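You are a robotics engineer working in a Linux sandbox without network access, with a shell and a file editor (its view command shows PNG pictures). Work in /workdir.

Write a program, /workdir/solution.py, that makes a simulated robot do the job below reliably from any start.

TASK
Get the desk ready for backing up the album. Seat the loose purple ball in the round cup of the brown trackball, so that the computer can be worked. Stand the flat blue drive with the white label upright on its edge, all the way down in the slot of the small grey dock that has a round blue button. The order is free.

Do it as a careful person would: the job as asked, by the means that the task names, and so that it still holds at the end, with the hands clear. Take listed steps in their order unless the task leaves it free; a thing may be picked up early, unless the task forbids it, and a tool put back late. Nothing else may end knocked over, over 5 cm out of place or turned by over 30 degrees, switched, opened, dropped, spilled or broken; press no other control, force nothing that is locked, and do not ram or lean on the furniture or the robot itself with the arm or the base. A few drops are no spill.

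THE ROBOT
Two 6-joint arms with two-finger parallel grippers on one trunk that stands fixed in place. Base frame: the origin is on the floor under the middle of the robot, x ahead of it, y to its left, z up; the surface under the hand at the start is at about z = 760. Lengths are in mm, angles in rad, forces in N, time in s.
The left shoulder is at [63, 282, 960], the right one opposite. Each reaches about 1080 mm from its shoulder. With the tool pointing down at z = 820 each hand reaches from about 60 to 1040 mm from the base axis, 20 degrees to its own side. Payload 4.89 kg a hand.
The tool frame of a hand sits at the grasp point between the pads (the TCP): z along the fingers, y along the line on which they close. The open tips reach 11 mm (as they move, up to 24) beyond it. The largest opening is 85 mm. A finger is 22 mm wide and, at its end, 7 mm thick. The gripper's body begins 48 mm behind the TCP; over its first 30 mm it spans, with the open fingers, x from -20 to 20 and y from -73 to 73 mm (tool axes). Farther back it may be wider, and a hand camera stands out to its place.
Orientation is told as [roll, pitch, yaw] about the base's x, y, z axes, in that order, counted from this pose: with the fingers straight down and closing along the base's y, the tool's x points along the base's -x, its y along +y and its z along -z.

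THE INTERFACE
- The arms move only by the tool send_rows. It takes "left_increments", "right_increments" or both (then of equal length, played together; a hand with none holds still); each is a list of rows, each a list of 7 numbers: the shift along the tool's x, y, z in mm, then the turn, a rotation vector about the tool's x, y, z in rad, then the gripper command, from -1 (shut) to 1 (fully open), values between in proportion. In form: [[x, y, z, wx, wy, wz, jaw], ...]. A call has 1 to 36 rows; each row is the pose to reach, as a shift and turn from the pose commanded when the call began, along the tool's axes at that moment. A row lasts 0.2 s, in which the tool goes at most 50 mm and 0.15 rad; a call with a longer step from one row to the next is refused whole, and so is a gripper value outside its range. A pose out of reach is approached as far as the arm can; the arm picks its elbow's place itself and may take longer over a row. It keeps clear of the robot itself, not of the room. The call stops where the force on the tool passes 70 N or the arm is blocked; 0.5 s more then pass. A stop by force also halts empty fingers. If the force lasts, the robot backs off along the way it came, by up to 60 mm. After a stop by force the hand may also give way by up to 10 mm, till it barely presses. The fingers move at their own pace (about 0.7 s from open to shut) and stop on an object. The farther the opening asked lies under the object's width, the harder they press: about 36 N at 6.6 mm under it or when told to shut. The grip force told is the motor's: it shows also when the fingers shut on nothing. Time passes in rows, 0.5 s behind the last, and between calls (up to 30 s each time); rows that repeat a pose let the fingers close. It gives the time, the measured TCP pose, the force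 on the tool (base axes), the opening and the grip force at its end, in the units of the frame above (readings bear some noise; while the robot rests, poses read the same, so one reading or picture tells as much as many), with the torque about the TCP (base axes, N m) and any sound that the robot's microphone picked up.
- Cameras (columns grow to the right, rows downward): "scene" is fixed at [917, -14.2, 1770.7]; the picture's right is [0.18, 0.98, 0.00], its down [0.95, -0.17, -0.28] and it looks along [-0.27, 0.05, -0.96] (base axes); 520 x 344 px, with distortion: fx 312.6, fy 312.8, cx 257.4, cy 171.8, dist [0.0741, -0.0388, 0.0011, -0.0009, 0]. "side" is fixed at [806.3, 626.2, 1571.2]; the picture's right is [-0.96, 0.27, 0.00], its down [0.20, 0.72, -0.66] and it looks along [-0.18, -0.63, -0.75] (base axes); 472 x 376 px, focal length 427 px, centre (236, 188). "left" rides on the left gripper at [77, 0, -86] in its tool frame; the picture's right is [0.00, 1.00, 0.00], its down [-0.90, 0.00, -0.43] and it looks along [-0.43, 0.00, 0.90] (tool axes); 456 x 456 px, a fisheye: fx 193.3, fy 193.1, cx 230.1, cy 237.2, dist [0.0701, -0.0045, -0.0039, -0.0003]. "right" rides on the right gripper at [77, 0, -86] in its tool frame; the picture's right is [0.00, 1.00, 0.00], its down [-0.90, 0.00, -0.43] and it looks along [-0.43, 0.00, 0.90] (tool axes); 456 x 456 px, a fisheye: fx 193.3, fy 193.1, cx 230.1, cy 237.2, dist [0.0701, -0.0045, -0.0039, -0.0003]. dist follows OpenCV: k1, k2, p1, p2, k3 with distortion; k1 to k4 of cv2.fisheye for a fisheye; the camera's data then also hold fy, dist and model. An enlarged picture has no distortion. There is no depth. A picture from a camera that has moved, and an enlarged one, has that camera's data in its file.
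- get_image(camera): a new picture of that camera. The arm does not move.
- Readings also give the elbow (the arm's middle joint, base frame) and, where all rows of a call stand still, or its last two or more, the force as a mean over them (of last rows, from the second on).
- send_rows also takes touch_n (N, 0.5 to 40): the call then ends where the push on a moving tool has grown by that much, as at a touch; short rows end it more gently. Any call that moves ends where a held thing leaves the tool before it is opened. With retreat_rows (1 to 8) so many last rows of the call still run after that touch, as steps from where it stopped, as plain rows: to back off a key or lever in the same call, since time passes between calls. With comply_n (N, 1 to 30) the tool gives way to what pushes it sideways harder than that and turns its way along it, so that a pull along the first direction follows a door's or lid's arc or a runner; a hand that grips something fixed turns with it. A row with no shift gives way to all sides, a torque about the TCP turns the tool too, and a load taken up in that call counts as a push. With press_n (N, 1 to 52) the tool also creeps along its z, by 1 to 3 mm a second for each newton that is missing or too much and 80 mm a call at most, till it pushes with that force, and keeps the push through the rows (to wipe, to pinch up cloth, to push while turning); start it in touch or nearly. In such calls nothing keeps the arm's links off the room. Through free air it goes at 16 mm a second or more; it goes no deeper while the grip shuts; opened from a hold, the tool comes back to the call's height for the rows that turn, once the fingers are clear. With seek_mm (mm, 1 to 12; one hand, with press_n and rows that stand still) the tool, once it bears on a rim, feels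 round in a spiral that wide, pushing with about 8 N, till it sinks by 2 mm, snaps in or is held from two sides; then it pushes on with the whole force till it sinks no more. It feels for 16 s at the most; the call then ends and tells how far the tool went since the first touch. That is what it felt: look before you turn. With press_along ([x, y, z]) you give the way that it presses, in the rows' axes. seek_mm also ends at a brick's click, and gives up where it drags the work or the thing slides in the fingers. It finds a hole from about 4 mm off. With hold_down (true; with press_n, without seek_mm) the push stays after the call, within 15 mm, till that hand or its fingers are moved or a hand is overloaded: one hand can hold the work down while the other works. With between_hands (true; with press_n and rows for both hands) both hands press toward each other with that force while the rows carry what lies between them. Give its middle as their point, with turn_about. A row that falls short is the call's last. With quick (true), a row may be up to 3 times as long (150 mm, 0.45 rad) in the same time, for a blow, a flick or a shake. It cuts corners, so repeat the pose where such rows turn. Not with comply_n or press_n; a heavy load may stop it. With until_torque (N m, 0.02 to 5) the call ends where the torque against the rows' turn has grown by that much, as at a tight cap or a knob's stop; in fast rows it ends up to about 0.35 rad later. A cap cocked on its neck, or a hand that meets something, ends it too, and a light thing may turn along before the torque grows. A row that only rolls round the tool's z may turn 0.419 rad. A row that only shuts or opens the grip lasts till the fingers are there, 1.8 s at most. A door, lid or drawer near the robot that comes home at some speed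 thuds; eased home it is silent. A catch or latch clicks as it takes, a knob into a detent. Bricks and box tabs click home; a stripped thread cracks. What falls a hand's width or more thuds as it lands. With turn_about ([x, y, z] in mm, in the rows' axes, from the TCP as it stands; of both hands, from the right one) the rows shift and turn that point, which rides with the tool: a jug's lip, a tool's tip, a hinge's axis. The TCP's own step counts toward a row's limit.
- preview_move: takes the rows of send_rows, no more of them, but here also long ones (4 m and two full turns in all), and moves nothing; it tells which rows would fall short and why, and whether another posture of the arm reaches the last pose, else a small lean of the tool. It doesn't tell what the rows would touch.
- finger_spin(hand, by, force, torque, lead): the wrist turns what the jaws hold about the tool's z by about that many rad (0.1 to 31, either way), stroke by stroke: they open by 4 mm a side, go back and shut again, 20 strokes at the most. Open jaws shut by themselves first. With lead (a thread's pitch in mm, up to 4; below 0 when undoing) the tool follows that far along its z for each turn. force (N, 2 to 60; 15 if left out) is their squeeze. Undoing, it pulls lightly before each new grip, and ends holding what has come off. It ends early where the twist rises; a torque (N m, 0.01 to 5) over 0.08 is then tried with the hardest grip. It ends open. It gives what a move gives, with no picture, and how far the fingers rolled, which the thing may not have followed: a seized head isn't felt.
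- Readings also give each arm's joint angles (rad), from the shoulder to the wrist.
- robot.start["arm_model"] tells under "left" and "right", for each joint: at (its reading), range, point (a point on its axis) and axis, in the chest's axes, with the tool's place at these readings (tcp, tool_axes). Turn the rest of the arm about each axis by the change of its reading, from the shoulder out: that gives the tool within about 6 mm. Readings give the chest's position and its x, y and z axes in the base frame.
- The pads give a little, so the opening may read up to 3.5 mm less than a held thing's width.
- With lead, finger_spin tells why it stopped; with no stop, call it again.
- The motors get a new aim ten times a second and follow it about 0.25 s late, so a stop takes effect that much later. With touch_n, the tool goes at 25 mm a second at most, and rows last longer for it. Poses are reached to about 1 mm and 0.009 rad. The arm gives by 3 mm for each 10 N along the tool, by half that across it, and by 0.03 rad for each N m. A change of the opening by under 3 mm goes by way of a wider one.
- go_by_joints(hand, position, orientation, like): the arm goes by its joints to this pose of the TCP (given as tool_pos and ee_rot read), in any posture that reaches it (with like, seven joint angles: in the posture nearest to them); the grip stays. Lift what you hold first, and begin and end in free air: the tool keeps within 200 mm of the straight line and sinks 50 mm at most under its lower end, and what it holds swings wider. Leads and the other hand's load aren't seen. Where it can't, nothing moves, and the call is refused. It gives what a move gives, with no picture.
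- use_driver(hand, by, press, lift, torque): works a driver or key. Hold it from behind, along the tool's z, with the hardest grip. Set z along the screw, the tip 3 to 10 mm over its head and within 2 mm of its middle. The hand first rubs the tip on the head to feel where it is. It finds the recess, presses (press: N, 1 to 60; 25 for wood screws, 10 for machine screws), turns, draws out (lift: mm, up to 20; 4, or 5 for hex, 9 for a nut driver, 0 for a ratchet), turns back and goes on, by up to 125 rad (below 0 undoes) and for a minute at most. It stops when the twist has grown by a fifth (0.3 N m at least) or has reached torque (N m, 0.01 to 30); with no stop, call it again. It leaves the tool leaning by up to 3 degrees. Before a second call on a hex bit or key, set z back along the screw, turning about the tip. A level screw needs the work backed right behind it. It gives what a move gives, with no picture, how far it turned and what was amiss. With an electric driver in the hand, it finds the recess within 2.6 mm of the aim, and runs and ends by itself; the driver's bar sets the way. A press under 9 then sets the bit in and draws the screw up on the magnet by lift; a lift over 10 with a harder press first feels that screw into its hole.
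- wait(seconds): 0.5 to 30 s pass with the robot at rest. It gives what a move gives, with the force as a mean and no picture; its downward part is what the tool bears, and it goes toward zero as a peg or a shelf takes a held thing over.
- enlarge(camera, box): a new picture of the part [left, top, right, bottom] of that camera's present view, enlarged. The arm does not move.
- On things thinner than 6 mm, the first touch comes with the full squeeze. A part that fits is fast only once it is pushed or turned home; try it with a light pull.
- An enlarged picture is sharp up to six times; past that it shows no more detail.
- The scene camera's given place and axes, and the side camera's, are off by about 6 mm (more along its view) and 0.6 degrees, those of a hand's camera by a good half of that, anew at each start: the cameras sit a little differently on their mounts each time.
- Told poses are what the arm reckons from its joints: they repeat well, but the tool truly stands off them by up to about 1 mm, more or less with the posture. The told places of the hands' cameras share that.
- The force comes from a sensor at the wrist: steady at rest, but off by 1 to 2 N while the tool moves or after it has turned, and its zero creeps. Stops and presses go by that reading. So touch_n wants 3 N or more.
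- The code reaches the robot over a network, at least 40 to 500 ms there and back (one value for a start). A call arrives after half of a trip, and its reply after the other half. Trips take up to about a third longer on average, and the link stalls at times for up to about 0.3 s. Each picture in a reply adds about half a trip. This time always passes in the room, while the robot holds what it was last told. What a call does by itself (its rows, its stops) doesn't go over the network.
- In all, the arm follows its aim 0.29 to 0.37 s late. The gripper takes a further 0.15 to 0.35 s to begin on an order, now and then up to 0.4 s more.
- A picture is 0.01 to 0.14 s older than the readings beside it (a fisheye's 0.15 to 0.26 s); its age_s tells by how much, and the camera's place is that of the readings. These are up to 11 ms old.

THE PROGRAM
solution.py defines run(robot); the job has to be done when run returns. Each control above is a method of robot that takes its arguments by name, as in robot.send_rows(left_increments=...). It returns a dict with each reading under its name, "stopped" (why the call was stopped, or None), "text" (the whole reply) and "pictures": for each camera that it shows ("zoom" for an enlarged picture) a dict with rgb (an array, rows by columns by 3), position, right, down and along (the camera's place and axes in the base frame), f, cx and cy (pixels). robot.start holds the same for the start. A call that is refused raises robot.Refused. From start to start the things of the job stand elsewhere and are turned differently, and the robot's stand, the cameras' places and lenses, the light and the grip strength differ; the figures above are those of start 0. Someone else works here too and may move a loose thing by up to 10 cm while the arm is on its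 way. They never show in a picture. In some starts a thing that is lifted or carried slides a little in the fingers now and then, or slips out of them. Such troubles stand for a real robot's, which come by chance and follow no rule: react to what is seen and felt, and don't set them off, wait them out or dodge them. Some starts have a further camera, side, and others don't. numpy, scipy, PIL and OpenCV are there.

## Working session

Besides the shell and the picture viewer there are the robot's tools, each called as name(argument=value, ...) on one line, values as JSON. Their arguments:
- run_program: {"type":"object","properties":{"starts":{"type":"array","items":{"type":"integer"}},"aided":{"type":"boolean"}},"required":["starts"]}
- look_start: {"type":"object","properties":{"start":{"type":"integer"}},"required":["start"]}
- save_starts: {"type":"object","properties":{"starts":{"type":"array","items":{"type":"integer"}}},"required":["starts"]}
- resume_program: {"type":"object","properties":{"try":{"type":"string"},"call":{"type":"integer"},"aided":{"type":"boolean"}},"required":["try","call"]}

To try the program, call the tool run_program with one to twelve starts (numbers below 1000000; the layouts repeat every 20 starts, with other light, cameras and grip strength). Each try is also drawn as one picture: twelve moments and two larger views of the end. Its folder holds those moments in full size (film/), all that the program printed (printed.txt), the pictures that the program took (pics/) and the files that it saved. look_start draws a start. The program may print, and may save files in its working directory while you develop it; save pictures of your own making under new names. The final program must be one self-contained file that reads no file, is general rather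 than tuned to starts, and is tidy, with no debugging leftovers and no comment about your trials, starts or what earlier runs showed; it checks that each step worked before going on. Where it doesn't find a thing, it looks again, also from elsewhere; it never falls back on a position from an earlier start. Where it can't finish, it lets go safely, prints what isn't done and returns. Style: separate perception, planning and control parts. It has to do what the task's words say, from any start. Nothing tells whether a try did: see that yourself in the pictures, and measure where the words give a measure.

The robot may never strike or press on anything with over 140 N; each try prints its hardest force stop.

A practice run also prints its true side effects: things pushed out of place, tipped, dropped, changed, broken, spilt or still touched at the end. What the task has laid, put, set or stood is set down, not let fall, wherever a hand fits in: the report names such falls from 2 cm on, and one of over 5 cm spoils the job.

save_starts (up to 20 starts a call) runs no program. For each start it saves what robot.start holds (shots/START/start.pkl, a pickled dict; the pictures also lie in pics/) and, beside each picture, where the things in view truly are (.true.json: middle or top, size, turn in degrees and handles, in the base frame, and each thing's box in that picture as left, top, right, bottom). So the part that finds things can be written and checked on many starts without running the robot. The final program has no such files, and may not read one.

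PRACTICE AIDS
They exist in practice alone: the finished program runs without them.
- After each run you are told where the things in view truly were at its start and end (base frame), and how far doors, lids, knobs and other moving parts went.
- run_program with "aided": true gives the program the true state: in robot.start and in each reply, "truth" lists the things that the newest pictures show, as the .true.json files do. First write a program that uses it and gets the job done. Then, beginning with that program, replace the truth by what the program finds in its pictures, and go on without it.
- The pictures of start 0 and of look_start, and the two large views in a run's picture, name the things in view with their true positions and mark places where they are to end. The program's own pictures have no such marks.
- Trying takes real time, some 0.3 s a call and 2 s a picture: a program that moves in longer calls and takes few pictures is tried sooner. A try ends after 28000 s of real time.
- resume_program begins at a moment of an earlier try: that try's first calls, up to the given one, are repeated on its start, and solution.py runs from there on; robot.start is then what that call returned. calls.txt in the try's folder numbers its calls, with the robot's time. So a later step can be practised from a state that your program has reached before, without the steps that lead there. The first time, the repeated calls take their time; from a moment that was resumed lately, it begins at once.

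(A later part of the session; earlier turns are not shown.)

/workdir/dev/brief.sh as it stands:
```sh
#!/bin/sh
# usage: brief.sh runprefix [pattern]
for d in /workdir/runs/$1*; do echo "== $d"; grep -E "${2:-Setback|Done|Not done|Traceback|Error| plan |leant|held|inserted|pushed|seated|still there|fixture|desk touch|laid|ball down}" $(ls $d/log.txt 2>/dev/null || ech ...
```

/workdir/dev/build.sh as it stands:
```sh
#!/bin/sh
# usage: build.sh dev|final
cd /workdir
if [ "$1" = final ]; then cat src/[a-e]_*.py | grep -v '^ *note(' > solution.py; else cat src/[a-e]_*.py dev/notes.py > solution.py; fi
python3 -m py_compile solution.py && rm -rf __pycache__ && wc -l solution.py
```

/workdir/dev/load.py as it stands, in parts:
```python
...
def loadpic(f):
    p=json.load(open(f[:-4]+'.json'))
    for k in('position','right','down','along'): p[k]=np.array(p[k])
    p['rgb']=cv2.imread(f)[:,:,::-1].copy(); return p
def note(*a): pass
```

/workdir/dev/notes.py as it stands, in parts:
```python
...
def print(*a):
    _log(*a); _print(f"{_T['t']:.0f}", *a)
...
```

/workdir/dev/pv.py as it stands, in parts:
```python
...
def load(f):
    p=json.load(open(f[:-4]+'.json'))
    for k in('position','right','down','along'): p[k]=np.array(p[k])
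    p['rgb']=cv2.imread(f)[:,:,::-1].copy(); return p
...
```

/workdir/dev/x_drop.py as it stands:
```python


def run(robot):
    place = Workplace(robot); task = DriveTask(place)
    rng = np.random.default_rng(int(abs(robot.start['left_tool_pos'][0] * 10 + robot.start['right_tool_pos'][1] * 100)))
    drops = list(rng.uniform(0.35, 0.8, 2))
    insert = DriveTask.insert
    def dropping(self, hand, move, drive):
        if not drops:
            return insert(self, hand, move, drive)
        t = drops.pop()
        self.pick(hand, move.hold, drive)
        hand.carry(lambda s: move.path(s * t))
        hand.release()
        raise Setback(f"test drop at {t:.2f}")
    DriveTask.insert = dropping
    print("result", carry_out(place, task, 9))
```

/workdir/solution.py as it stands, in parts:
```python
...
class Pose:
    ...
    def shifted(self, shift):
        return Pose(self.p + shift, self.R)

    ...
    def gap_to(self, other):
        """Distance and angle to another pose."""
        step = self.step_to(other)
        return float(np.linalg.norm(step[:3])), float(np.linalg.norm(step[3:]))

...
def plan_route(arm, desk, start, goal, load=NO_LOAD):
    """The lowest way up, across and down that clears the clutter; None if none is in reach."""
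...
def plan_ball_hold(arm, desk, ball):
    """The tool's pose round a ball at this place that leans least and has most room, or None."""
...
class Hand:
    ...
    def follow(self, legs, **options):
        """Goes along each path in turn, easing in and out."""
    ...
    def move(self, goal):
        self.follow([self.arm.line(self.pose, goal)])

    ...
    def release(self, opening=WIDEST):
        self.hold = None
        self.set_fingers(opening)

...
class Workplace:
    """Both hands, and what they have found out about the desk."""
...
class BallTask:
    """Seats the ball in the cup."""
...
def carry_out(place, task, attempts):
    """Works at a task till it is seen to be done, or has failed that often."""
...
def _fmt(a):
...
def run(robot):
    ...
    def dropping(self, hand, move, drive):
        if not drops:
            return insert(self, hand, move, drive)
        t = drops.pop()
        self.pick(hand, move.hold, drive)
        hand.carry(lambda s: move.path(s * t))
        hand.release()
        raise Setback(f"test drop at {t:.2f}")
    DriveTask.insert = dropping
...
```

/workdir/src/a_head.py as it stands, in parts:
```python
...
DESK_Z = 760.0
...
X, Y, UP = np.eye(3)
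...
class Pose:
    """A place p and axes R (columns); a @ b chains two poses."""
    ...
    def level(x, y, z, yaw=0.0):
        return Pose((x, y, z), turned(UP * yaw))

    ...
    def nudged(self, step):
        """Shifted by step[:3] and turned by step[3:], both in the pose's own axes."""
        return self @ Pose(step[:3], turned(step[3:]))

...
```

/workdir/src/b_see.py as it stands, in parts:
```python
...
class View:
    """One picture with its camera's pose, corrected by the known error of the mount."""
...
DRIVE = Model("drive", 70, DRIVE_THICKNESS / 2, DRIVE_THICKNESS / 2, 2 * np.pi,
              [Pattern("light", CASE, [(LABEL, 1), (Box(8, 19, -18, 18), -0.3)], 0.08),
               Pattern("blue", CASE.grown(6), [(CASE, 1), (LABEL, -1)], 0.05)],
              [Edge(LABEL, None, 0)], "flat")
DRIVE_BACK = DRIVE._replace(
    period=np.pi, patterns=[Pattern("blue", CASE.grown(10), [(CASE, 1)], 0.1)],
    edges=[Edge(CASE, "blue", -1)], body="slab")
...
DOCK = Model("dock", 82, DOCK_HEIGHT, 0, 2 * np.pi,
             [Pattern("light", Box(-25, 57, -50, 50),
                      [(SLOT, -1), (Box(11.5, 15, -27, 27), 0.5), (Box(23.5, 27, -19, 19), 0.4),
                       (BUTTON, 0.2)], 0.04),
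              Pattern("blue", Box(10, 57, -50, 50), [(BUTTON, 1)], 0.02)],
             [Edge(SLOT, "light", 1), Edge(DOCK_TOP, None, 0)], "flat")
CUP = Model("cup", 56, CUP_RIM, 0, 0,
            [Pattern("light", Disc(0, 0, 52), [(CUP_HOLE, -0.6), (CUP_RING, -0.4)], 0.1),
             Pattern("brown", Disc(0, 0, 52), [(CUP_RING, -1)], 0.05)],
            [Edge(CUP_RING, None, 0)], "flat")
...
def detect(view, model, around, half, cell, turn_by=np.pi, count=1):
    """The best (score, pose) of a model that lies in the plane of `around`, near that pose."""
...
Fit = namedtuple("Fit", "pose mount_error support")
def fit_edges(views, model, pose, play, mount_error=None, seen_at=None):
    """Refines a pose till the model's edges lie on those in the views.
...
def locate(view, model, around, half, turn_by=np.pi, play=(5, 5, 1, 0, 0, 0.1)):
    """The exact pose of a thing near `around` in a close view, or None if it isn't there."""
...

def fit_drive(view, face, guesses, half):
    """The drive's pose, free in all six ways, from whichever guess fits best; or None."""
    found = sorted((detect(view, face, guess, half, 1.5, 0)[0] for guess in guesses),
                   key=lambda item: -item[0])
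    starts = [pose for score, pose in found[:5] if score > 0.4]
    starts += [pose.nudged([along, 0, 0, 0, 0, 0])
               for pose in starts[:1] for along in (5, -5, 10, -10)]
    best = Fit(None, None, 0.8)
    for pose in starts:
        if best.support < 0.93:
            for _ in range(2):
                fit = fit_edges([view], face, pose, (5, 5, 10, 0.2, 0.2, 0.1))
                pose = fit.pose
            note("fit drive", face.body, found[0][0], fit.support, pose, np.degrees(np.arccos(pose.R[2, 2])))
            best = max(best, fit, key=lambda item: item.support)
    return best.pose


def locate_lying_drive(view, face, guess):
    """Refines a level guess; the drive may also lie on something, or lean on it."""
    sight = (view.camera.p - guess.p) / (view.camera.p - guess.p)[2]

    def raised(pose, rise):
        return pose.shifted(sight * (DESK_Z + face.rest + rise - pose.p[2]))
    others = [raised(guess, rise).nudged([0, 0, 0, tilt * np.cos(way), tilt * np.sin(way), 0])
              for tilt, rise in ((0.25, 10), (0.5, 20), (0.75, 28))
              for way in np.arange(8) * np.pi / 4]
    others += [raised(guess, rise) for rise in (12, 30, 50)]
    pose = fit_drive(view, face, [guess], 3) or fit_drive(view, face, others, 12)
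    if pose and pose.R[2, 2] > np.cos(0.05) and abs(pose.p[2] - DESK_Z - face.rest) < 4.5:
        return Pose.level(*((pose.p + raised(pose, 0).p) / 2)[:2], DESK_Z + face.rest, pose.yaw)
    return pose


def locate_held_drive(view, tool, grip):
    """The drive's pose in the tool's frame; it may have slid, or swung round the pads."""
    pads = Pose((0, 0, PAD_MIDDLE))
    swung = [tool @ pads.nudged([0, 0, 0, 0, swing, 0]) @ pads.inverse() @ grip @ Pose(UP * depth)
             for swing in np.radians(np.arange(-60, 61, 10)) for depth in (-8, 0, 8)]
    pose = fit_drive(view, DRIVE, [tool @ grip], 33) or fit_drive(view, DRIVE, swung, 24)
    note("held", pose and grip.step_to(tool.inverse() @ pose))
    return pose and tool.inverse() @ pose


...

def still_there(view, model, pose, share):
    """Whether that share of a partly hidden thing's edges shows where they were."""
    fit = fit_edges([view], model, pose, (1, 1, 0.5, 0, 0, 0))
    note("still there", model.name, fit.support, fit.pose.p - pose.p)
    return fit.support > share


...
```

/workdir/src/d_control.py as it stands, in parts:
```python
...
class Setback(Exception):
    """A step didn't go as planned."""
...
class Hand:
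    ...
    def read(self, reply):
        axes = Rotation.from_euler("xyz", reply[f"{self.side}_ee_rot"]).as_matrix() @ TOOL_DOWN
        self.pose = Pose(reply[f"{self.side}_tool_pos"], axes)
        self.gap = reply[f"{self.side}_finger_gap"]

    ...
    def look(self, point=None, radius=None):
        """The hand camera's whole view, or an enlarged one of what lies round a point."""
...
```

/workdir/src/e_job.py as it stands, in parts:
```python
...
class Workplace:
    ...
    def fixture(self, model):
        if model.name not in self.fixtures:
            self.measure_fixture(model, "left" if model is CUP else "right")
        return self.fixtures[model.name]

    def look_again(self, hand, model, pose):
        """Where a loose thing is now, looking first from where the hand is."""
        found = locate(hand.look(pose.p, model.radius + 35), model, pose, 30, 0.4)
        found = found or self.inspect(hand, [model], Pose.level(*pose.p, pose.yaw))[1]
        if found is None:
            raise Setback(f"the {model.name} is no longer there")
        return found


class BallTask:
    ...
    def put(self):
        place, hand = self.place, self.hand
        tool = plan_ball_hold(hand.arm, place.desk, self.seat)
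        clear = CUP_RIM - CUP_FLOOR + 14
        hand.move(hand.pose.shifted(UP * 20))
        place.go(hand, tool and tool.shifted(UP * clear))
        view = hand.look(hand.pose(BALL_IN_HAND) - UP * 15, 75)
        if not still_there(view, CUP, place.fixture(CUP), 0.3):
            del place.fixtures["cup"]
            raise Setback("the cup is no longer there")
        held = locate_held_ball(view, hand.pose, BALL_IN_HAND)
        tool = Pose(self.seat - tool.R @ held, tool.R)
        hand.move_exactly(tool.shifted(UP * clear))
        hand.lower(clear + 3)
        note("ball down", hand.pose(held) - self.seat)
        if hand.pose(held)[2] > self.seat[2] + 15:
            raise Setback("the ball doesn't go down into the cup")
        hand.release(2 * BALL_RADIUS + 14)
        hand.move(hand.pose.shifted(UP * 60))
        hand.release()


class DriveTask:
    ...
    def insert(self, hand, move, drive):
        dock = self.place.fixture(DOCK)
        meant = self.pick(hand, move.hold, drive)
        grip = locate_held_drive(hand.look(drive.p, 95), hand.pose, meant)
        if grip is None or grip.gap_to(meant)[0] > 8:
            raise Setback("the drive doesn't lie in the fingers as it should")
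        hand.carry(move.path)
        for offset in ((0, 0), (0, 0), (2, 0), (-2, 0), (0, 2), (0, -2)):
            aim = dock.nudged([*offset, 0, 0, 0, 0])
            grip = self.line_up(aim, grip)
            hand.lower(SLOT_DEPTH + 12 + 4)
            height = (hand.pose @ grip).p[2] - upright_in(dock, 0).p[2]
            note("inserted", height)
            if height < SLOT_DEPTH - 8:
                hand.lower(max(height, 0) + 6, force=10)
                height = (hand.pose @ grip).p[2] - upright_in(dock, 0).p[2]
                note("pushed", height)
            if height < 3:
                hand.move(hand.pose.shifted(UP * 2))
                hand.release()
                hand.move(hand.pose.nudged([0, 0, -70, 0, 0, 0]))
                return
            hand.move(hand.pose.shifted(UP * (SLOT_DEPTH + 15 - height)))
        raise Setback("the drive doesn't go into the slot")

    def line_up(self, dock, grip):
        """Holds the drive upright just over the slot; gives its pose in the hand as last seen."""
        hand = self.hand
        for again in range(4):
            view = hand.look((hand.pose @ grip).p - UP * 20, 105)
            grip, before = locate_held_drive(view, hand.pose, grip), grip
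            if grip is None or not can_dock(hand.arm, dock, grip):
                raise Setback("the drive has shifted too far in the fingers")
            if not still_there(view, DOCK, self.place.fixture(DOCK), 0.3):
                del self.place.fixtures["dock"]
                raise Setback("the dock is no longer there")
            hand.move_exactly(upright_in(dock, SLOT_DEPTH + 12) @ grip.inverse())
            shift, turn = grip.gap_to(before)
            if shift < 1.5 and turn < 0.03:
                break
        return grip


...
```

```bash
cd /workdir && cp -r src dev/src_v2 && python3 - <<'EOF'
def sub(f,a,b):
    s=open(f).read(); assert s.count(a)==1,(f,a,s.count(a)); open(f,'w').write(s.replace(a,b))
B,C,D,E=('src/b_see.py','src/c_plan.py','src/d_control.py','src/e_job.py')
s=open(B).read(); i=s.index('def fit_drive('); j=s.index('def locate_lying_drive')
s=s[:i]+'''def fit_drive(view, face, *searches):
    """The drive's pose, free in all six ways, or None. Each search is a list of guesses and how
    far to look round them; they are tried in turn till nearly all of the edges agree."""
    def refined(pose):
        for _ in range(2):
            fit = fit_edges([view], face, pose, (5, 5, 10, 0.2, 0.2, 0.1))
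            pose = fit.pose
        note("fit drive", face.body, 0.0, fit.support, pose, np.degrees(np.arccos(pose.R[2, 2])))
        return fit

    def best_of(best, starts):
        for pose in starts:
            if best.support < 0.96:
                best = max(best, refined(pose), key=lambda fit: fit.support)
        return best

    best = Fit(None, None, 0.0)
    for guesses, half in searches:
        if best.support < 0.96:
            found = sorted((detect(view, face, guess, half, 1.5, 0)[0] for guess in guesses),
                           key=lambda item: -item[0])
            best = best_of(best, [pose for score, pose in found[:5] if score > 0.4])
            if best.pose:
                best = best_of(best, [best.pose @ Pose(X * along) for along in (5, -5, 10, -10)])
    return best.pose if best.support > 0.8 else None


'''+s[j:]
open(B,'w').write(s)
sub(B,"fit_drive(view, face, [guess], 3) or fit_drive(view, face, others, 12)","fit_drive(view, face, ([guess], 3), (others, 12))")
sub(B,"fit_drive(view, DRIVE, [tool @ grip], 33) or fit_drive(view, DRIVE, swung, 24)","fit_drive(view, DRIVE, ([tool @ grip], 33), (swung, 24))")
sub(B,"abs(pose.p[2] - DESK_Z - face.rest) < 4.5","abs(pose.p[2] - DESK_Z - face.rest) < 7")
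sub(B,'''def still_there(view, model, pose, share):
    """Whether that share of a partly hidden thing's edges shows where they were."""
    fit = fit_edges([view], model, pose, (1, 1, 0.5, 0, 0, 0))
    note("still there", model.name, fit.support, fit.pose.p - pose.p)
    return fit.support > share
''','''def locate_fixture(view, model, pose):
    """Where this view shows the partly hidden cup or dock; None if it has left its place."""
    fit = fit_edges([view], model, pose, (1, 1, 0.5, 0, 0, 0))
    note("still there", model.name, fit.support, fit.pose.p - pose.p)
    return Pose((*fit.pose.p[:2], pose.p[2]), pose.R) if fit.support > 0.3 else None
''')
sub(E,'''    def look_again(self''','''    def fixture_in(self, view, model):
        """The cup or the dock as one view shows it, with the same error as all else in it."""
        pose = locate_fixture(view, model, self.fixture(model))
        if pose is None:
            del self.fixtures[model.name]
            raise Setback(f"the {model.name} is no longer there")
        return pose

    def look_again(self''')
sub(E,'''        if not still_there(view, CUP, place.fixture(CUP), 0.3):
            del place.fixtures["cup"]
            raise Setback("the cup is no longer there")
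''','''        place.fixture_in(view, CUP)
''')
sub(E,'''            aim = dock.nudged([*offset, 0, 0, 0, 0])
            grip = self.line_up(aim, grip)
''','''            grip = self.line_up(grip, Pose((*offset, 0)))
''')
sub(E,'''    def line_up(self, dock, grip):
        """Holds the drive upright just over the slot; gives its pose in the hand as last seen."""
        hand = self.hand
        for again in range(4):
            view = hand.look((hand.pose @ grip).p - UP * 20, 105)
''','''    def line_up(self, grip, offset):
        """Holds the drive upright just over the slot; gives its pose in the hand as last seen."""
        hand = self.hand
        for _ in range(4):
            view = hand.look((hand.pose @ grip).p - UP * 20, 105)
            dock = self.place.fixture_in(view, DOCK) @ offset
''')
sub(E,'''            if not still_there(view, DOCK, self.place.fixture(DOCK), 0.3):
                del self.place.fixtures["dock"]
                raise Setback("the dock is no longer there")
''','')
EOF
cat > dev/t_bench.py <<'EOF'
exec(open('/workdir/dev/load.py').read())
from multiprocessing import Pool
rows=pickle.load(open('dev/bench.pkl','rb'))
def one(n):
    r=rows[n]; t=r['truth']; b=max(r['fits'],key=lambda f:f[0])
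    if r['held'] or t[3]>60 and t[3]<170: return None
    face=DRIVE if t[3]<90 else DRIVE_BACK
    if b[0]<0.8: return None
    v=View(loadpic(r['f']),r['me']); t0=time.time()
    g=Pose.level(t[1][0]+4,t[1][1]-3,t[1][2],np.radians(b[2]))
    p=locate(v,face,g,30,0.4)
    return n,r['f'][5:],t[3],(None if p is None else p.p-t[1]),time.time()-t0,np.linalg.norm(r['me'])>0
if __name__=='__main__':
    with Pool(2) as P: res=[x for x in P.map(one,range(len(rows))) if x]
    print(len(res),'mean time',np.mean([x[4] for x in res]),max(x[4] for x in res))
    for x in res:
        if x[5] and (x[3] is None or np.linalg.norm(x[3])>2.5): print(x[:4])
EOF
OMP_NUM_THREADS=1 python3 dev/t_bench.py; nproc
```

```text
210 mean time 0.5603990339097522 5.460100173950195
(33, '011_start13/pics/070_zoom.png', 0, array([-2.8 , -0.06, -0.25]))
(35, '011_start13/pics/087_zoom.png', 0, array([-2.82, -0.07, -0.25]))
(68, '012_start13/pics/024_zoom.png', 0, array([-2.8 , -0.01, -0.25]))
(106, '013_start40/pics/077_zoom.png', 0, array([ 2.24,  1.87, -0.25]))
2
```

```bash
cd /workdir && sed -i 's/drops = list(rng.uniform(0.35, 0.8, 2))/drops = [rng.uniform(0.8, 1.0), rng.uniform(0.55, 0.8)]; place.fixture(CUP)/' dev/x_drop.py && dev/build.sh dev && cat dev/x_drop.py >> solution.py
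```

```text
1473 solution.py
```

run_program(starts=[11,46,43], aided=true)

```text
start 11: the program ran to its end; ended at 333 s after 100 calls; force stops 0; side effects: none; picture: runs/016_start11/film.png
truly, at the start (base frame, mm): trackball ball middle [570.0, 369.0, 787.0], turned -76.0 degrees; trackball cup top [853.0, 255.0, 768.0], turned -90.0 degrees; backup drive middle [853.0, -51.0, 765.0], turned 59.0 degrees; drive dock bay top [866.0, -210.0, 773.0], turned -90.0 degrees; cassette lid middle [602.0, -222.0, 815.0], turned to 0.3 degrees (shut 0.0, open 100.0); tape eject key middle [551.0, -274.0, 815.0], turned to -0.0 degrees (shut 0.0, open 12.0); tape play key middle [508.0, -222.0, 810.0], slid to -0.0 (shut 0.0, open 3.0); tape rewind key middle [508.0, -178.0, 810.0], slid to -0.0 (shut 0.0, open 3.0); tape stop key middle [508.0, -266.0, 810.0], slid to -0.0 (shut 0.0, open 3.0); cassette player middle [612.0, -222.0, 787.0], turned -90.0 degrees; cassette middle [540.0, -30.0, 766.0], turned -83.0 degrees; cassette middle [660.0, -40.0, 766.0], turned -102.0 degrees; main click button middle [807.0, 283.0, 776.0], slid to -0.0 (shut 0.0, open 1.0); menu click button middle [810.0, 221.0, 776.0], slid to -0.0 (shut 0.0, open 1.0); keypad enter key middle [838.0, 512.0, 767.0], slid to -0.0 (shut 0.0, open 1.0); trackpad click plate middle [886.0, 415.0, 768.0], slid to -0.0 (shut 0.0, open 1.0)
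truly, at the end (base frame, mm): trackball ball middle [570.0, 369.0, 787.0], turned -76.0 degrees; trackball cup top [853.0, 255.0, 768.0], turned -90.0 degrees; backup drive middle [866.0, -210.0, 823.0], turned -90.0 degrees; drive dock bay top [866.0, -210.0, 773.0], turned -90.0 degrees; copy button middle [824.0, -182.0, 808.0], slid to -0.0 (shut 0.0, open 2.0); drive dock middle [850.0, -210.0, 783.0], turned -90.0 degrees; player lead middle [853.0, -297.0, 766.0]; dock lead middle [945.0, -247.0, 767.0]; cassette lid middle [602.0, -222.0, 815.0], turned to 0.3 degrees (shut 0.0, open 100.0); cassette player middle [612.0, -222.0, 787.0], turned -90.0 degrees; cassette middle [660.0, -40.0, 766.0], turned -102.0 degrees; tape eject key middle [551.0, -274.0, 815.0], turned to -0.0 degrees (shut 0.0, open 12.0); tape play key middle [508.0, -222.0, 810.0], slid to -0.0 (shut 0.0, open 3.0); tape rewind key middle [508.0, -178.0, 810.0], slid to -0.0 (shut 0.0, open 3.0); tape stop key middle [508.0, -266.0, 810.0], slid to -0.0 (shut 0.0, open 3.0); cassette middle [540.0, -30.0, 766.0], turned -83.0 degrees
truly, parts that move: cassette lid turns from 0 (shut) to 100 (open) degrees: 0.3 at the start, 0.3 to 0.3 on the way, 0.3 at the end; tape eject key turns from 0 (shut) to 12 (open) degrees: -0 at the start, -0 to -0 on the way, -0 at the end; tape play key slides from 0 (shut) to 3 (open) mm: -0 at the start, -0 to -0 on the way, -0 at the end; tape rewind key slides from 0 (shut) to 3 (open) mm: -0 at the start, -0 to -0 on the way, -0 at the end; tape stop key slides from 0 (shut) to 3 (open) mm: -0 at the start, -0 to -0 on the way, -0 at the end; main click button slides from 0 (shut) to 1 (open) mm: -0 at the start, -0 to -0 on the way, -0 at the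 end; menu click button slides from 0 (shut) to 1 (open) mm: -0 at the start, -0 to -0 on the way, -0 at the end; keypad enter key slides from 0 (shut) to 1 (open) mm: -0 at the start, -0 to -0 on the way, -0 at the end
117 Setback: the fingers shut to 0 mm instead of 70 mm.
185 Setback: test drop at 0.85.
332 result True

start 46: the program ran to its end; ended at 422 s after 133 calls; force stops 0; side effects: none; picture: runs/016_start46/film.png
truly, at the start (base frame, mm): trackball ball middle [514.0, 287.0, 787.0], turned -150.0 degrees; trackball cup top [803.0, 305.0, 768.0], turned -90.0 degrees; backup drive middle [793.0, 23.0, 765.0], turned 72.0 degrees; drive dock bay top [816.0, -160.0, 773.0], turned -90.0 degrees; cassette lid middle [552.0, -172.0, 815.0], turned to 0.3 degrees (shut 0.0, open 100.0); tape rewind key middle [458.0, -128.0, 810.0], slid to -0.0 (shut 0.0, open 3.0); tape play key middle [458.0, -172.0, 810.0], slid to -0.0 (shut 0.0, open 3.0); tape eject key middle [501.0, -224.0, 815.0], turned to -0.0 degrees (shut 0.0, open 12.0); cassette player middle [562.0, -172.0, 787.0], turned -90.0 degrees; tape stop key middle [458.0, -216.0, 810.0], slid to -0.0 (shut 0.0, open 3.0); cassette middle [610.0, 10.0, 766.0], turned -102.0 degrees; cassette middle [490.0, 20.0, 766.0], turned -83.0 degrees; copy button middle [774.0, -132.0, 808.0], slid to -0.0 (shut 0.0, open 2.0); main click button middle [757.0, 333.0, 776.0], slid to -0.0 (shut 0.0, open 1.0); menu click button middle [760.0, 271.0, 776.0], slid to -0.0 (shut 0.0, open 1.0); drive dock middle [800.0, -160.0, 783.0], turned -90.0 degrees
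truly, at the end (base frame, mm): trackball ball middle [514.0, 287.0, 787.0], turned -150.0 degrees; trackball cup top [803.0, 305.0, 768.0], turned -90.0 degrees; backup drive middle [817.0, -161.0, 823.0], turned -90.0 degrees; drive dock bay top [816.0, -160.0, 773.0], turned -90.0 degrees; copy button middle [774.0, -132.0, 808.0], slid to -0.0 (shut 0.0, open 2.0); drive dock middle [800.0, -160.0, 783.0], turned -90.0 degrees; player lead middle [803.0, -247.0, 766.0]; dock lead middle [895.0, -197.0, 767.0]; cassette lid middle [552.0, -172.0, 815.0], turned to 0.3 degrees (shut 0.0, open 100.0); cassette player middle [562.0, -172.0, 787.0], turned -90.0 degrees; cassette middle [610.0, 10.0, 766.0], turned -102.0 degrees; tape eject key middle [501.0, -224.0, 815.0], turned to -0.0 degrees (shut 0.0, open 12.0); tape play key middle [458.0, -172.0, 810.0], slid to -0.0 (shut 0.0, open 3.0); tape rewind key middle [458.0, -128.0, 810.0], slid to -0.0 (shut 0.0, open 3.0); tape stop key middle [458.0, -216.0, 810.0], slid to -0.0 (shut 0.0, open 3.0); cassette middle [490.0, 20.0, 766.0], turned -83.0 degrees
truly, parts that move: cassette lid turns from 0 (shut) to 100 (open) degrees: 0.3 at the start, 0.3 to 0.3 on the way, 0.3 at the end; tape rewind key slides from 0 (shut) to 3 (open) mm: -0 at the start, -0 to -0 on the way, -0 at the end; tape play key slides from 0 (shut) to 3 (open) mm: -0 at the start, -0 to -0 on the way, -0 at the end; tape eject key turns from 0 (shut) to 12 (open) degrees: -0 at the start, -0 to -0 on the way, -0 at the end; tape stop key slides from 0 (shut) to 3 (open) mm: -0 at the start, -0 to -0 on the way, -0 at the end; copy button slides from 0 (shut) to 2 (open) mm: -0 at the start, -0 to -0 on the way, -0 at the end; main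 click button slides from 0 (shut) to 1 (open) mm: -0 at the start, -0 to -0 on the way, -0 at the end; menu click button slides from 0 (shut) to 1 (open) mm: -0 at the start, -0 to -0 on the way, -0 at the end
138 Setback: test drop at 0.79.
287 Setback: test drop at 0.81.
421 result True

start 43: the program ran to its end; ended at 443 s after 150 calls; force stops 0; side effects: none; picture: runs/016_start43/film.png
truly, at the start (base frame, mm): trackball ball middle [502.0, 273.0, 787.0], turned -114.0 degrees; trackball cup top [803.0, 305.0, 768.0], turned -90.0 degrees; backup drive middle [972.0, 19.0, 765.0], turned 100.0 degrees; drive dock bay top [816.0, -160.0, 773.0], turned -90.0 degrees; main click button middle [757.0, 333.0, 776.0], slid to -0.0 (shut 0.0, open 1.0); cassette lid middle [552.0, -172.0, 815.0], turned to 0.3 degrees (shut 0.0, open 100.0); menu click button middle [760.0, 271.0, 776.0], slid to -0.0 (shut 0.0, open 1.0); tape eject key middle [501.0, -224.0, 815.0], turned to -0.0 degrees (shut 0.0, open 12.0); tape play key middle [458.0, -172.0, 810.0], slid to -0.0 (shut 0.0, open 3.0); tape rewind key middle [458.0, -128.0, 810.0], slid to -0.0 (shut 0.0, open 3.0); tape stop key middle [458.0, -216.0, 810.0], slid to -0.0 (shut 0.0, open 3.0); cassette player middle [562.0, -172.0, 787.0], turned -90.0 degrees; trackball middle [798.0, 302.0, 776.0], turned -88.0 degrees; trackpad click plate middle [836.0, 465.0, 768.0], slid to -0.0 (shut 0.0, open 1.0); trackpad middle [838.0, 465.0, 765.0], turned -90.0 degrees; copy button middle [774.0, -132.0, 808.0], slid to -0.0 (shut 0.0, open 2.0)
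truly, at the end (base frame, mm): trackball ball middle [502.0, 273.0, 787.0], turned -114.0 degrees; trackball cup top [803.0, 305.0, 768.0], turned -90.0 degrees; backup drive middle [816.0, -159.0, 823.0], turned -90.0 degrees; drive dock bay top [816.0, -160.0, 773.0], turned -90.0 degrees; copy button middle [774.0, -132.0, 808.0], slid to -0.0 (shut 0.0, open 2.0); drive dock middle [800.0, -160.0, 783.0], turned -90.0 degrees; player lead middle [804.0, -247.0, 766.0]; dock lead middle [895.0, -197.0, 767.0]; cassette lid middle [552.0, -172.0, 815.0], turned to 0.3 degrees (shut 0.0, open 100.0); cassette player middle [562.0, -172.0, 787.0], turned -90.0 degrees; cassette middle [610.0, 10.0, 766.0], turned -102.0 degrees; tape eject key middle [501.0, -224.0, 815.0], turned to -0.0 degrees (shut 0.0, open 12.0); tape play key middle [458.0, -172.0, 810.0], slid to -0.0 (shut 0.0, open 3.0); tape rewind key middle [458.0, -128.0, 810.0], slid to -0.0 (shut 0.0, open 3.0); tape stop key middle [458.0, -216.0, 810.0], slid to -0.0 (shut 0.0, open 3.0); cassette middle [490.0, 20.0, 766.0], turned -83.0 degrees
truly, parts that move: main click button slides from 0 (shut) to 1 (open) mm: -0 at the start, -0 to -0 on the way, -0 at the end; cassette lid turns from 0 (shut) to 100 (open) degrees: 0.3 at the start, 0.3 to 0.3 on the way, 0.3 at the end; menu click button slides from 0 (shut) to 1 (open) mm: -0 at the start, -0 to -0 on the way, -0 at the end; tape eject key turns from 0 (shut) to 12 (open) degrees: -0 at the start, -0 to -0 on the way, -0 at the end; tape play key slides from 0 (shut) to 3 (open) mm: -0 at the start, -0 to -0 on the way, -0 at the end; tape rewind key slides from 0 (shut) to 3 (open) mm: -0 at the start, -0 to -0 on the way, -0 at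 the end; tape stop key slides from 0 (shut) to 3 (open) mm: -0 at the start, -0 to -0 on the way, -0 at the end; trackpad click plate slides from 0 (shut) to 1 (open) mm: -0 at the start, -0 to -0 on the way, -0 at the end
181 Setback: test drop at 0.76.
282 Setback: test drop at 0.86.
443 result True
```

```bash
cd /workdir && ls runs | tail -5 && dev/brief.sh 016 'Setback|Traceback|Error| plan |inserted|touch [3-9]' | cut -c1-130 | sed 's/  */ /g'; for s in 11 46 43; do grep -A12 'test drop' runs/016_start$s/log.txt | grep -m2 truth | sed "s/(' ball[^)]*),//"; done
```

```text
015_start4
015_start46
016_start11
016_start43
016_start46
== /workdir/runs/016_start11
93 plan <[853.1 -51.2 764.8] yaw -31.0> dock(P(right 41 c1) room 9 to None)
Setback: the fingers shut to 0 mm instead of 70 mm.
148 plan <[925.5 -80.9 764.8] yaw -31.8> dock(P(right 45 c1) room 12 to None)
Setback: test drop at 0.85.
208 plan <[ 942.9 -153.1 788.5] yaw -154.5> transfer(P(right -35 c-1) room 12 to <[630. 150. 764.8] yaw -54.6>)
272 plan <[630.9 151.5 764.8] yaw -54.9> dock(P(right 45 c1) room 12 to None)
323 inserted 0.27
== /workdir/runs/016_start43
86 plan <[972.8 18.9 764.8] yaw 9.8> transfer(P(left 25 c1) room 12 to <[810. 60. 764.8] yaw 74.0>)
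143 plan <[811.6 60.3 764.8] yaw 73.8> dock(P(right 45 c1) room 12 to None)
Setback: test drop at 0.76.
201 plan <[896.7 -95.6 764.8] yaw 81.3> transfer(P(right 0 c1) room 1 to <[780. 90. 764.8] yaw 76.6>)
250 plan <[779.8 90.7 764.8] yaw 76.4> dock(P(right 45 c1) room 12 to None)
Setback: test drop at 0.86.
303 plan <[884.1 -88. 764.8] yaw 139.4> drag(Press(left 11) room -8 to <[884.1 52. 764.8] yaw 139.4>)
345 plan <[884.4 51.5 764.8] yaw 139.7> transfer(P(left -25 c-1) room 12 to <[780. 90. 764.8] yaw 96.6>)
391 plan <[781.5 88.7 764.8] yaw 96.5> dock(P(right 45 c1) room 12 to None)
435 inserted 0.71
== /workdir/runs/016_start46
97 plan <[793.1 22.8 764.8] yaw -17.5> dock(P(right 45 c1) room 12 to None)
Setback: test drop at 0.79.
162 plan <[789.3 -47.6 764.8] yaw -174.3> drag(Press(left 0) room 8 to <[808.4 -1.4 764.8] yaw -174.3>)
204 plan <[807.9 -2.2 764.8] yaw -174.0> transfer(P(left 0 c1) room 12 to <[810. 60. 764.8] yaw 114.0>)
244 plan <[809.1 61.6 764.8] yaw 114.2> dock(P(right 45 c1) room 12 to None)
Setback: test drop at 0.81.
310 plan <[ 919.7 -156.9 768.1] yaw -152.7> transfer(P(right -25 c-1) room 1 to <[750. 30. 764.8] yaw -66.2>)
367 plan <[749.2 29. 764.8] yaw -65.7> dock(P(right 45 c1) room 12 to None)
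412 inserted 0.20
   = truth [ ('drive', [943.0, -153.0, 788.0], -65.0, 28)]
   = truth [ ('drive', [943.0, -153.0, 788.0], -65.0, 28)]
   = truth [ ('drive', [789.0, -48.0, 765.0], -84.0, 0)]
   = truth [ ('drive', [789.0, -48.0, 765.0], -84.0, 0)]
   = truth [ ('drive', [896.0, -96.0, 765.0], 172.0, 0)]
   = truth [ ('drive', [896.0, -96.0, 765.0], 172.0, 0)]
```

```bash
cd /workdir && cat > dev/x_ball.py <<'EOF'


def run(robot):
    place = Workplace(robot); task = BallTask(place)
    drops = [0.8, 0.4]
    put = BallTask.put
    def dropping(self):
        if not drops:
            return put(self)
        t = drops.pop(); hand = self.hand
        tool = plan_ball_hold(hand.arm, place.desk, self.seat)
        hand.move(hand.pose.shifted(UP * 20))
        legs = plan_route(hand.arm, place.desk, hand.pose, tool.shifted(UP * 37), hand.hold.load)
        print("route", [_fmt(l(1)) for l in legs])
        leg = max(legs, key=lambda l: l(0).gap_to(l(1))[0])
        hand.follow(legs[:legs.index(leg)] + [lambda s: leg(s * t)])
        hand.release()
        raise Setback(f"test drop at {t:.2f}")
    BallTask.put = dropping
    print("result", carry_out(place, task, 6))
EOF
dev/build.sh dev && cat dev/x_ball.py >> solution.py
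```

```text
1473 solution.py
```

run_program(starts=[48,13], aided=true)

```text
start 48: the program ran to its end; ended at 258 s after 123 calls; force stops 0; side effects: ball on the floor; picture: runs/017_start48/film.png
truly, at the start (base frame, mm): trackball ball middle [487.0, 203.0, 787.0], turned -30.0 degrees; trackball cup top [803.0, 255.0, 768.0], turned -90.0 degrees; backup drive middle [835.0, 67.0, 765.0], turned 5.0 degrees; drive dock bay top [816.0, -210.0, 773.0], turned -90.0 degrees; cassette lid middle [552.0, -222.0, 815.0], turned to 0.3 degrees (shut 0.0, open 100.0); cassette player middle [562.0, -222.0, 787.0], turned -90.0 degrees; tape eject key middle [501.0, -274.0, 815.0], turned to -0.0 degrees (shut 0.0, open 12.0); copy button middle [774.0, -182.0, 808.0], slid to -0.0 (shut 0.0, open 2.0); tape play key middle [458.0, -222.0, 810.0], slid to -0.0 (shut 0.0, open 3.0); tape stop key middle [458.0, -266.0, 810.0], slid to -0.0 (shut 0.0, open 3.0); tape rewind key middle [458.0, -178.0, 810.0], slid to -0.0 (shut 0.0, open 3.0); drive dock middle [800.0, -210.0, 783.0], turned -90.0 degrees; player lead middle [803.0, -297.0, 766.0]; cassette middle [610.0, -40.0, 766.0], turned -102.0 degrees; main click button middle [757.0, 283.0, 776.0], slid to -0.0 (shut 0.0, open 1.0); cassette middle [490.0, -30.0, 766.0], turned -83.0 degrees
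truly, at the end (base frame, mm): trackball cup top [803.0, 255.0, 768.0], turned -90.0 degrees; backup drive middle [835.0, 67.0, 765.0], turned 5.0 degrees; drive dock bay top [816.0, -210.0, 773.0], turned -90.0 degrees; trackball middle [798.0, 252.0, 776.0], turned -88.0 degrees; menu click button middle [760.0, 221.0, 776.0], slid to -0.0 (shut 0.0, open 1.0); main click button middle [757.0, 283.0, 776.0], slid to -0.0 (shut 0.0, open 1.0); highest c key middle [952.0, 344.0, 817.0], turned to -0.0 degrees (shut 0.0, open 3.0); treble b key middle [943.0, 365.0, 817.0], turned to -0.0 degrees (shut 0.0, open 3.0); treble a key middle [942.0, 389.0, 817.0], turned to -0.0 degrees (shut 0.0, open 3.0); trackpad click plate middle [836.0, 415.0, 768.0], slid to -0.0 (shut 0.0, open 1.0); treble a sharp key middle [983.0, 376.0, 820.0], turned to -0.0 degrees (shut 0.0, open 3.0); trackpad middle [838.0, 415.0, 765.0], turned -90.0 degrees; treble g key middle [942.0, 413.0, 817.0], turned to -0.0 degrees (shut 0.0, open 3.0); treble g sharp key middle [983.0, 402.0, 820.0], turned to -0.0 degrees (shut 0.0, open 3.0); treble f key middle [942.0, 437.0, 817.0], turned to -0.0 degrees (shut 0.0, open 3.0); treble f sharp key middle [983.0, 428.0, 820.0], turned to -0.0 degrees (shut 0.0, open 3.0)
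truly, parts that move: cassette lid turns from 0 (shut) to 100 (open) degrees: 0.3 at the start, 0.3 to 0.3 on the way, 0.3 at the end; tape eject key turns from 0 (shut) to 12 (open) degrees: -0 at the start, -0 to -0 on the way, -0 at the end; copy button slides from 0 (shut) to 2 (open) mm: -0 at the start, -0 to -0 on the way, -0 at the end; tape play key slides from 0 (shut) to 3 (open) mm: -0 at the start, -0 to -0 on the way, -0 at the end; tape stop key slides from 0 (shut) to 3 (open) mm: -0 at the start, -0 to -0 on the way, -0 at the end; tape rewind key slides from 0 (shut) to 3 (open) mm: -0 at the start, -0 to -0 on the way, -0 at the end; main click button slides from 0 (shut) to 1 (open) mm: -0 at the start, -0 to -0 on the way, -0 at the end; menu click button slides from 0 (shut) to 1 (open) mm: -0 at the start, -0 to -0 on the way, -0 at the end
56 route ['<[487.6 202.7 860. ] yaw 169.3>', '<[802.4 254.9 860. ] yaw 177.6>', '<[802.4 254.9 843.9] yaw 177.6>']
62 Setback: test drop at 0.40.
90 route ['<[619.7 221.8 860. ] yaw 173.5>', '<[802.4 254.9 860. ] yaw 177.6>', '<[802.4 254.9 843.9] yaw 177.6>']
96 Setback: test drop at 0.80.
130 Setback: the ball is nowhere to be seen.
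169 Setback: the ball is nowhere to be seen.
208 Setback: the ball is nowhere to be seen.
247 Setback: the ball is nowhere to be seen.
257 result False

start 13: the program ran to its end; ended at 283 s after 122 calls; force stops 0; side effects: ball on the floor; picture: runs/017_start13/film.png
truly, at the start (base frame, mm): trackball ball middle [512.0, 360.0, 787.0], turned -15.0 degrees; trackball cup top [853.0, 255.0, 768.0], turned -90.0 degrees; backup drive middle [985.0, -109.0, 765.0], turned 159.0 degrees; drive dock bay top [866.0, -210.0, 773.0], turned -90.0 degrees; cassette lid middle [602.0, -222.0, 815.0], turned to 0.3 degrees (shut 0.0, open 100.0); tape eject key middle [551.0, -274.0, 815.0], turned to -0.0 degrees (shut 0.0, open 12.0); cassette player middle [612.0, -222.0, 787.0], turned -90.0 degrees; tape stop key middle [508.0, -266.0, 810.0], slid to -0.0 (shut 0.0, open 3.0); tape play key middle [508.0, -222.0, 810.0], slid to -0.0 (shut 0.0, open 3.0); tape rewind key middle [508.0, -178.0, 810.0], slid to -0.0 (shut 0.0, open 3.0); drive dock middle [850.0, -210.0, 783.0], turned -90.0 degrees; main click button middle [807.0, 283.0, 776.0], slid to -0.0 (shut 0.0, open 1.0); player lead middle [853.0, -297.0, 766.0]; menu click button middle [810.0, 221.0, 776.0], slid to -0.0 (shut 0.0, open 1.0); cassette middle [660.0, -40.0, 766.0], turned -102.0 degrees; trackball middle [848.0, 252.0, 776.0], turned -88.0 degrees
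truly, at the end (base frame, mm): trackball ball middle [-1457.0, 617.0, 27.0], turned 32.0 degrees; trackball cup top [853.0, 255.0, 768.0], turned -90.0 degrees; backup drive middle [985.0, -109.0, 765.0], turned 159.0 degrees; drive dock bay top [866.0, -210.0, 773.0], turned -90.0 degrees; trackball middle [848.0, 252.0, 776.0], turned -88.0 degrees; menu click button middle [810.0, 221.0, 776.0], slid to -0.0 (shut 0.0, open 1.0); main click button middle [807.0, 283.0, 776.0], slid to -0.0 (shut 0.0, open 1.0); highest c key middle [1002.0, 344.0, 817.0], turned to -0.0 degrees (shut 0.0, open 3.0); treble b key middle [993.0, 365.0, 817.0], turned to -0.0 degrees (shut 0.0, open 3.0); treble a key middle [992.0, 389.0, 817.0], turned to -0.0 degrees (shut 0.0, open 3.0); trackpad click plate middle [886.0, 415.0, 768.0], slid to -0.0 (shut 0.0, open 1.0); treble a sharp key middle [1033.0, 376.0, 820.0], turned to -0.0 degrees (shut 0.0, open 3.0); trackpad middle [888.0, 415.0, 765.0], turned -90.0 degrees; treble g key middle [992.0, 413.0, 817.0], turned to -0.0 degrees (shut 0.0, open 3.0); treble g sharp key middle [1033.0, 402.0, 820.0], turned to -0.0 degrees (shut 0.0, open 3.0); treble f key middle [992.0, 437.0, 817.0], turned to -0.0 degrees (shut 0.0, open 3.0)
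truly, parts that move: cassette lid turns from 0 (shut) to 100 (open) degrees: 0.3 at the start, 0.3 to 0.3 on the way, 0.3 at the end; tape eject key turns from 0 (shut) to 12 (open) degrees: -0 at the start, -0 to -0 on the way, -0 at the end; tape stop key slides from 0 (shut) to 3 (open) mm: -0 at the start, -0 to -0 on the way, -0 at the end; tape play key slides from 0 (shut) to 3 (open) mm: -0 at the start, -0 to -0 on the way, -0 at the end; tape rewind key slides from 0 (shut) to 3 (open) mm: -0 at the start, -0 to -0 on the way, -0 at the end; main click button slides from 0 (shut) to 1 (open) mm: -0 at the start, -0 to -0 on the way, -0 at the end; menu click button slides from 0 (shut) to 1 (open) mm: -0 at the start, -0 to -0 on the way, -0 at the end; highest c key turns from 0 (shut) to 3 (open) degrees: -0 at the start, -0 to -0 on the way, -0 at the end
61 route ['<[512.5 359.9 860. ] yaw -170.6>', '<[852.9 254.4 860. ] yaw 177.7>', '<[852.9 254.4 843.9] yaw 177.7>']
68 Setback: test drop at 0.40.
100 route ['<[649.7 317.3 860. ] yaw -177.1>', '<[852.9 254.4 860. ] yaw 177.7>', '<[852.9 254.4 843.9] yaw 177.7>']
107 Setback: test drop at 0.80.
142 Setback: the ball is nowhere to be seen.
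185 Setback: the ball is nowhere to be seen.
228 Setback: the ball is nowhere to be seen.
271 Setback: the ball is nowhere to be seen.
283 result False
```

```bash
cd /workdir && dev/build.sh final && cat > dev/lint.py <<'EOF'
import ast,collections
src=open('/workdir/solution.py').read(); t=ast.parse(src)
loads=collections.Counter(n.id for n in ast.walk(t) if isinstance(n,ast.Name) and isinstance(n.ctx,ast.Load))
attrs=collections.Counter(n.attr for n in ast.walk(t) if isinstance(n,ast.Attribute) and isinstance(n.ctx,ast.Load))
for n in ast.walk(t):
    if isinstance(n,(ast.FunctionDef,ast.ClassDef)) and not loads[n.name] and not attrs[n.name] and not n.name.startswith('__'): print('unused def',n.name)
    if isinstance(n,ast.FunctionDef):
        st={x.id for x in ast.walk(n) if isinstance(x,ast.Name) and isinstance(x.ctx,ast.Store)}|{a.arg for a in n.args.args}
        ld={x.id for x in ast.walk(n) if isinstance(x,ast.Name) and isinstance(x.ctx,ast.Load)}
        if st-ld-{'_','self'}: print('unused in',n.name,st-ld-{'_','self'})
    if isinstance(n,ast.Attribute) and isinstance(n.ctx,ast.Store) and not attrs[n.attr]: print('unused attr',n.attr)
for n in t.body:
    if isinstance(n,ast.Assign):
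        for x in ast.walk(n.targets[0]):
            if isinstance(x,ast.Name) and not loads[x.id]: print('unused global',x.id)
for i,l in enumerate(src.split('\n')):
    if len(l)>100 or l!=l.rstrip(): print('line',i+1,len(l))
EOF
python3 dev/lint.py; grep -n 'note\|open(\|truth\|pickle' solution.py; grep -n 'for score, face, guess in sorted' -A2 src/e_job.py; sed -n '/^class DriveTask/,$p' solution.py | sed -n '/def insert/,/^def recover/p'
```

```text
1421 solution.py
unused def run
74:            for score, face, guess in sorted(found, key=lambda item: -item[0])[:4]:
75-                note("candidate", name, face.body, camera, score, guess)
76-                face, pose = self.inspect(self.hand_for(guess.p, side), faces, guess)
    def insert(self, hand, move, drive):
        dock = self.place.fixture(DOCK)
        meant = self.pick(hand, move.hold, drive)
        grip = locate_held_drive(hand.look(drive.p, 95), hand.pose, meant)
        if grip is None or grip.gap_to(meant)[0] > 8:
            raise Setback("the drive doesn't lie in the fingers as it should")
        hand.carry(move.path)
        for offset in ((0, 0), (0, 0), (2, 0), (-2, 0), (0, 2), (0, -2)):
            grip = self.line_up(grip, Pose((*offset, 0)))
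            hand.lower(SLOT_DEPTH + 12 + 4)
            height = (hand.pose @ grip).p[2] - upright_in(dock, 0).p[2]
            if height < SLOT_DEPTH - 8:
                hand.lower(max(height, 0) + 6, force=10)
                height = (hand.pose @ grip).p[2] - upright_in(dock, 0).p[2]
            if height < 3:
                hand.move(hand.pose.shifted(UP * 2))
                hand.release()
                hand.move(hand.pose.nudged([0, 0, -70, 0, 0, 0]))
                return
            hand.move(hand.pose.shifted(UP * (SLOT_DEPTH + 15 - height)))
        raise Setback("the drive doesn't go into the slot")

    def line_up(self, grip, offset):
        """Holds the drive upright just over the slot; gives its pose in the hand as last seen."""
        hand = self.hand
        for _ in range(4):
            view = hand.look((hand.pose @ grip).p - UP * 20, 105)
            dock = self.place.fixture_in(view, DOCK) @ offset
            grip, before = locate_held_drive(view, hand.pose, grip), grip
            if grip is None or not can_dock(hand.arm, dock, grip):
                raise Setback("the drive has shifted too far in the fingers")
            hand.move_exactly(upright_in(dock, SLOT_DEPTH + 12) @ grip.inverse())
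            shift, turn = grip.gap_to(before)
            if shift < 1.5 and turn < 0.03:
                break
        return grip


def recover(place):
```

```bash
cd /workdir && sed -i 's/for score, face, guess in sorted(found/for _, face, guess in sorted(found/; s/note("candidate", name, face.body, camera, score, guess)/note("candidate", name, face.body, camera, _, guess)/' src/e_job.py && dev/build.sh final && python3 dev/lint.py && cp solution.py dev/final_v1.py
```

```text
1421 solution.py
unused def run
```

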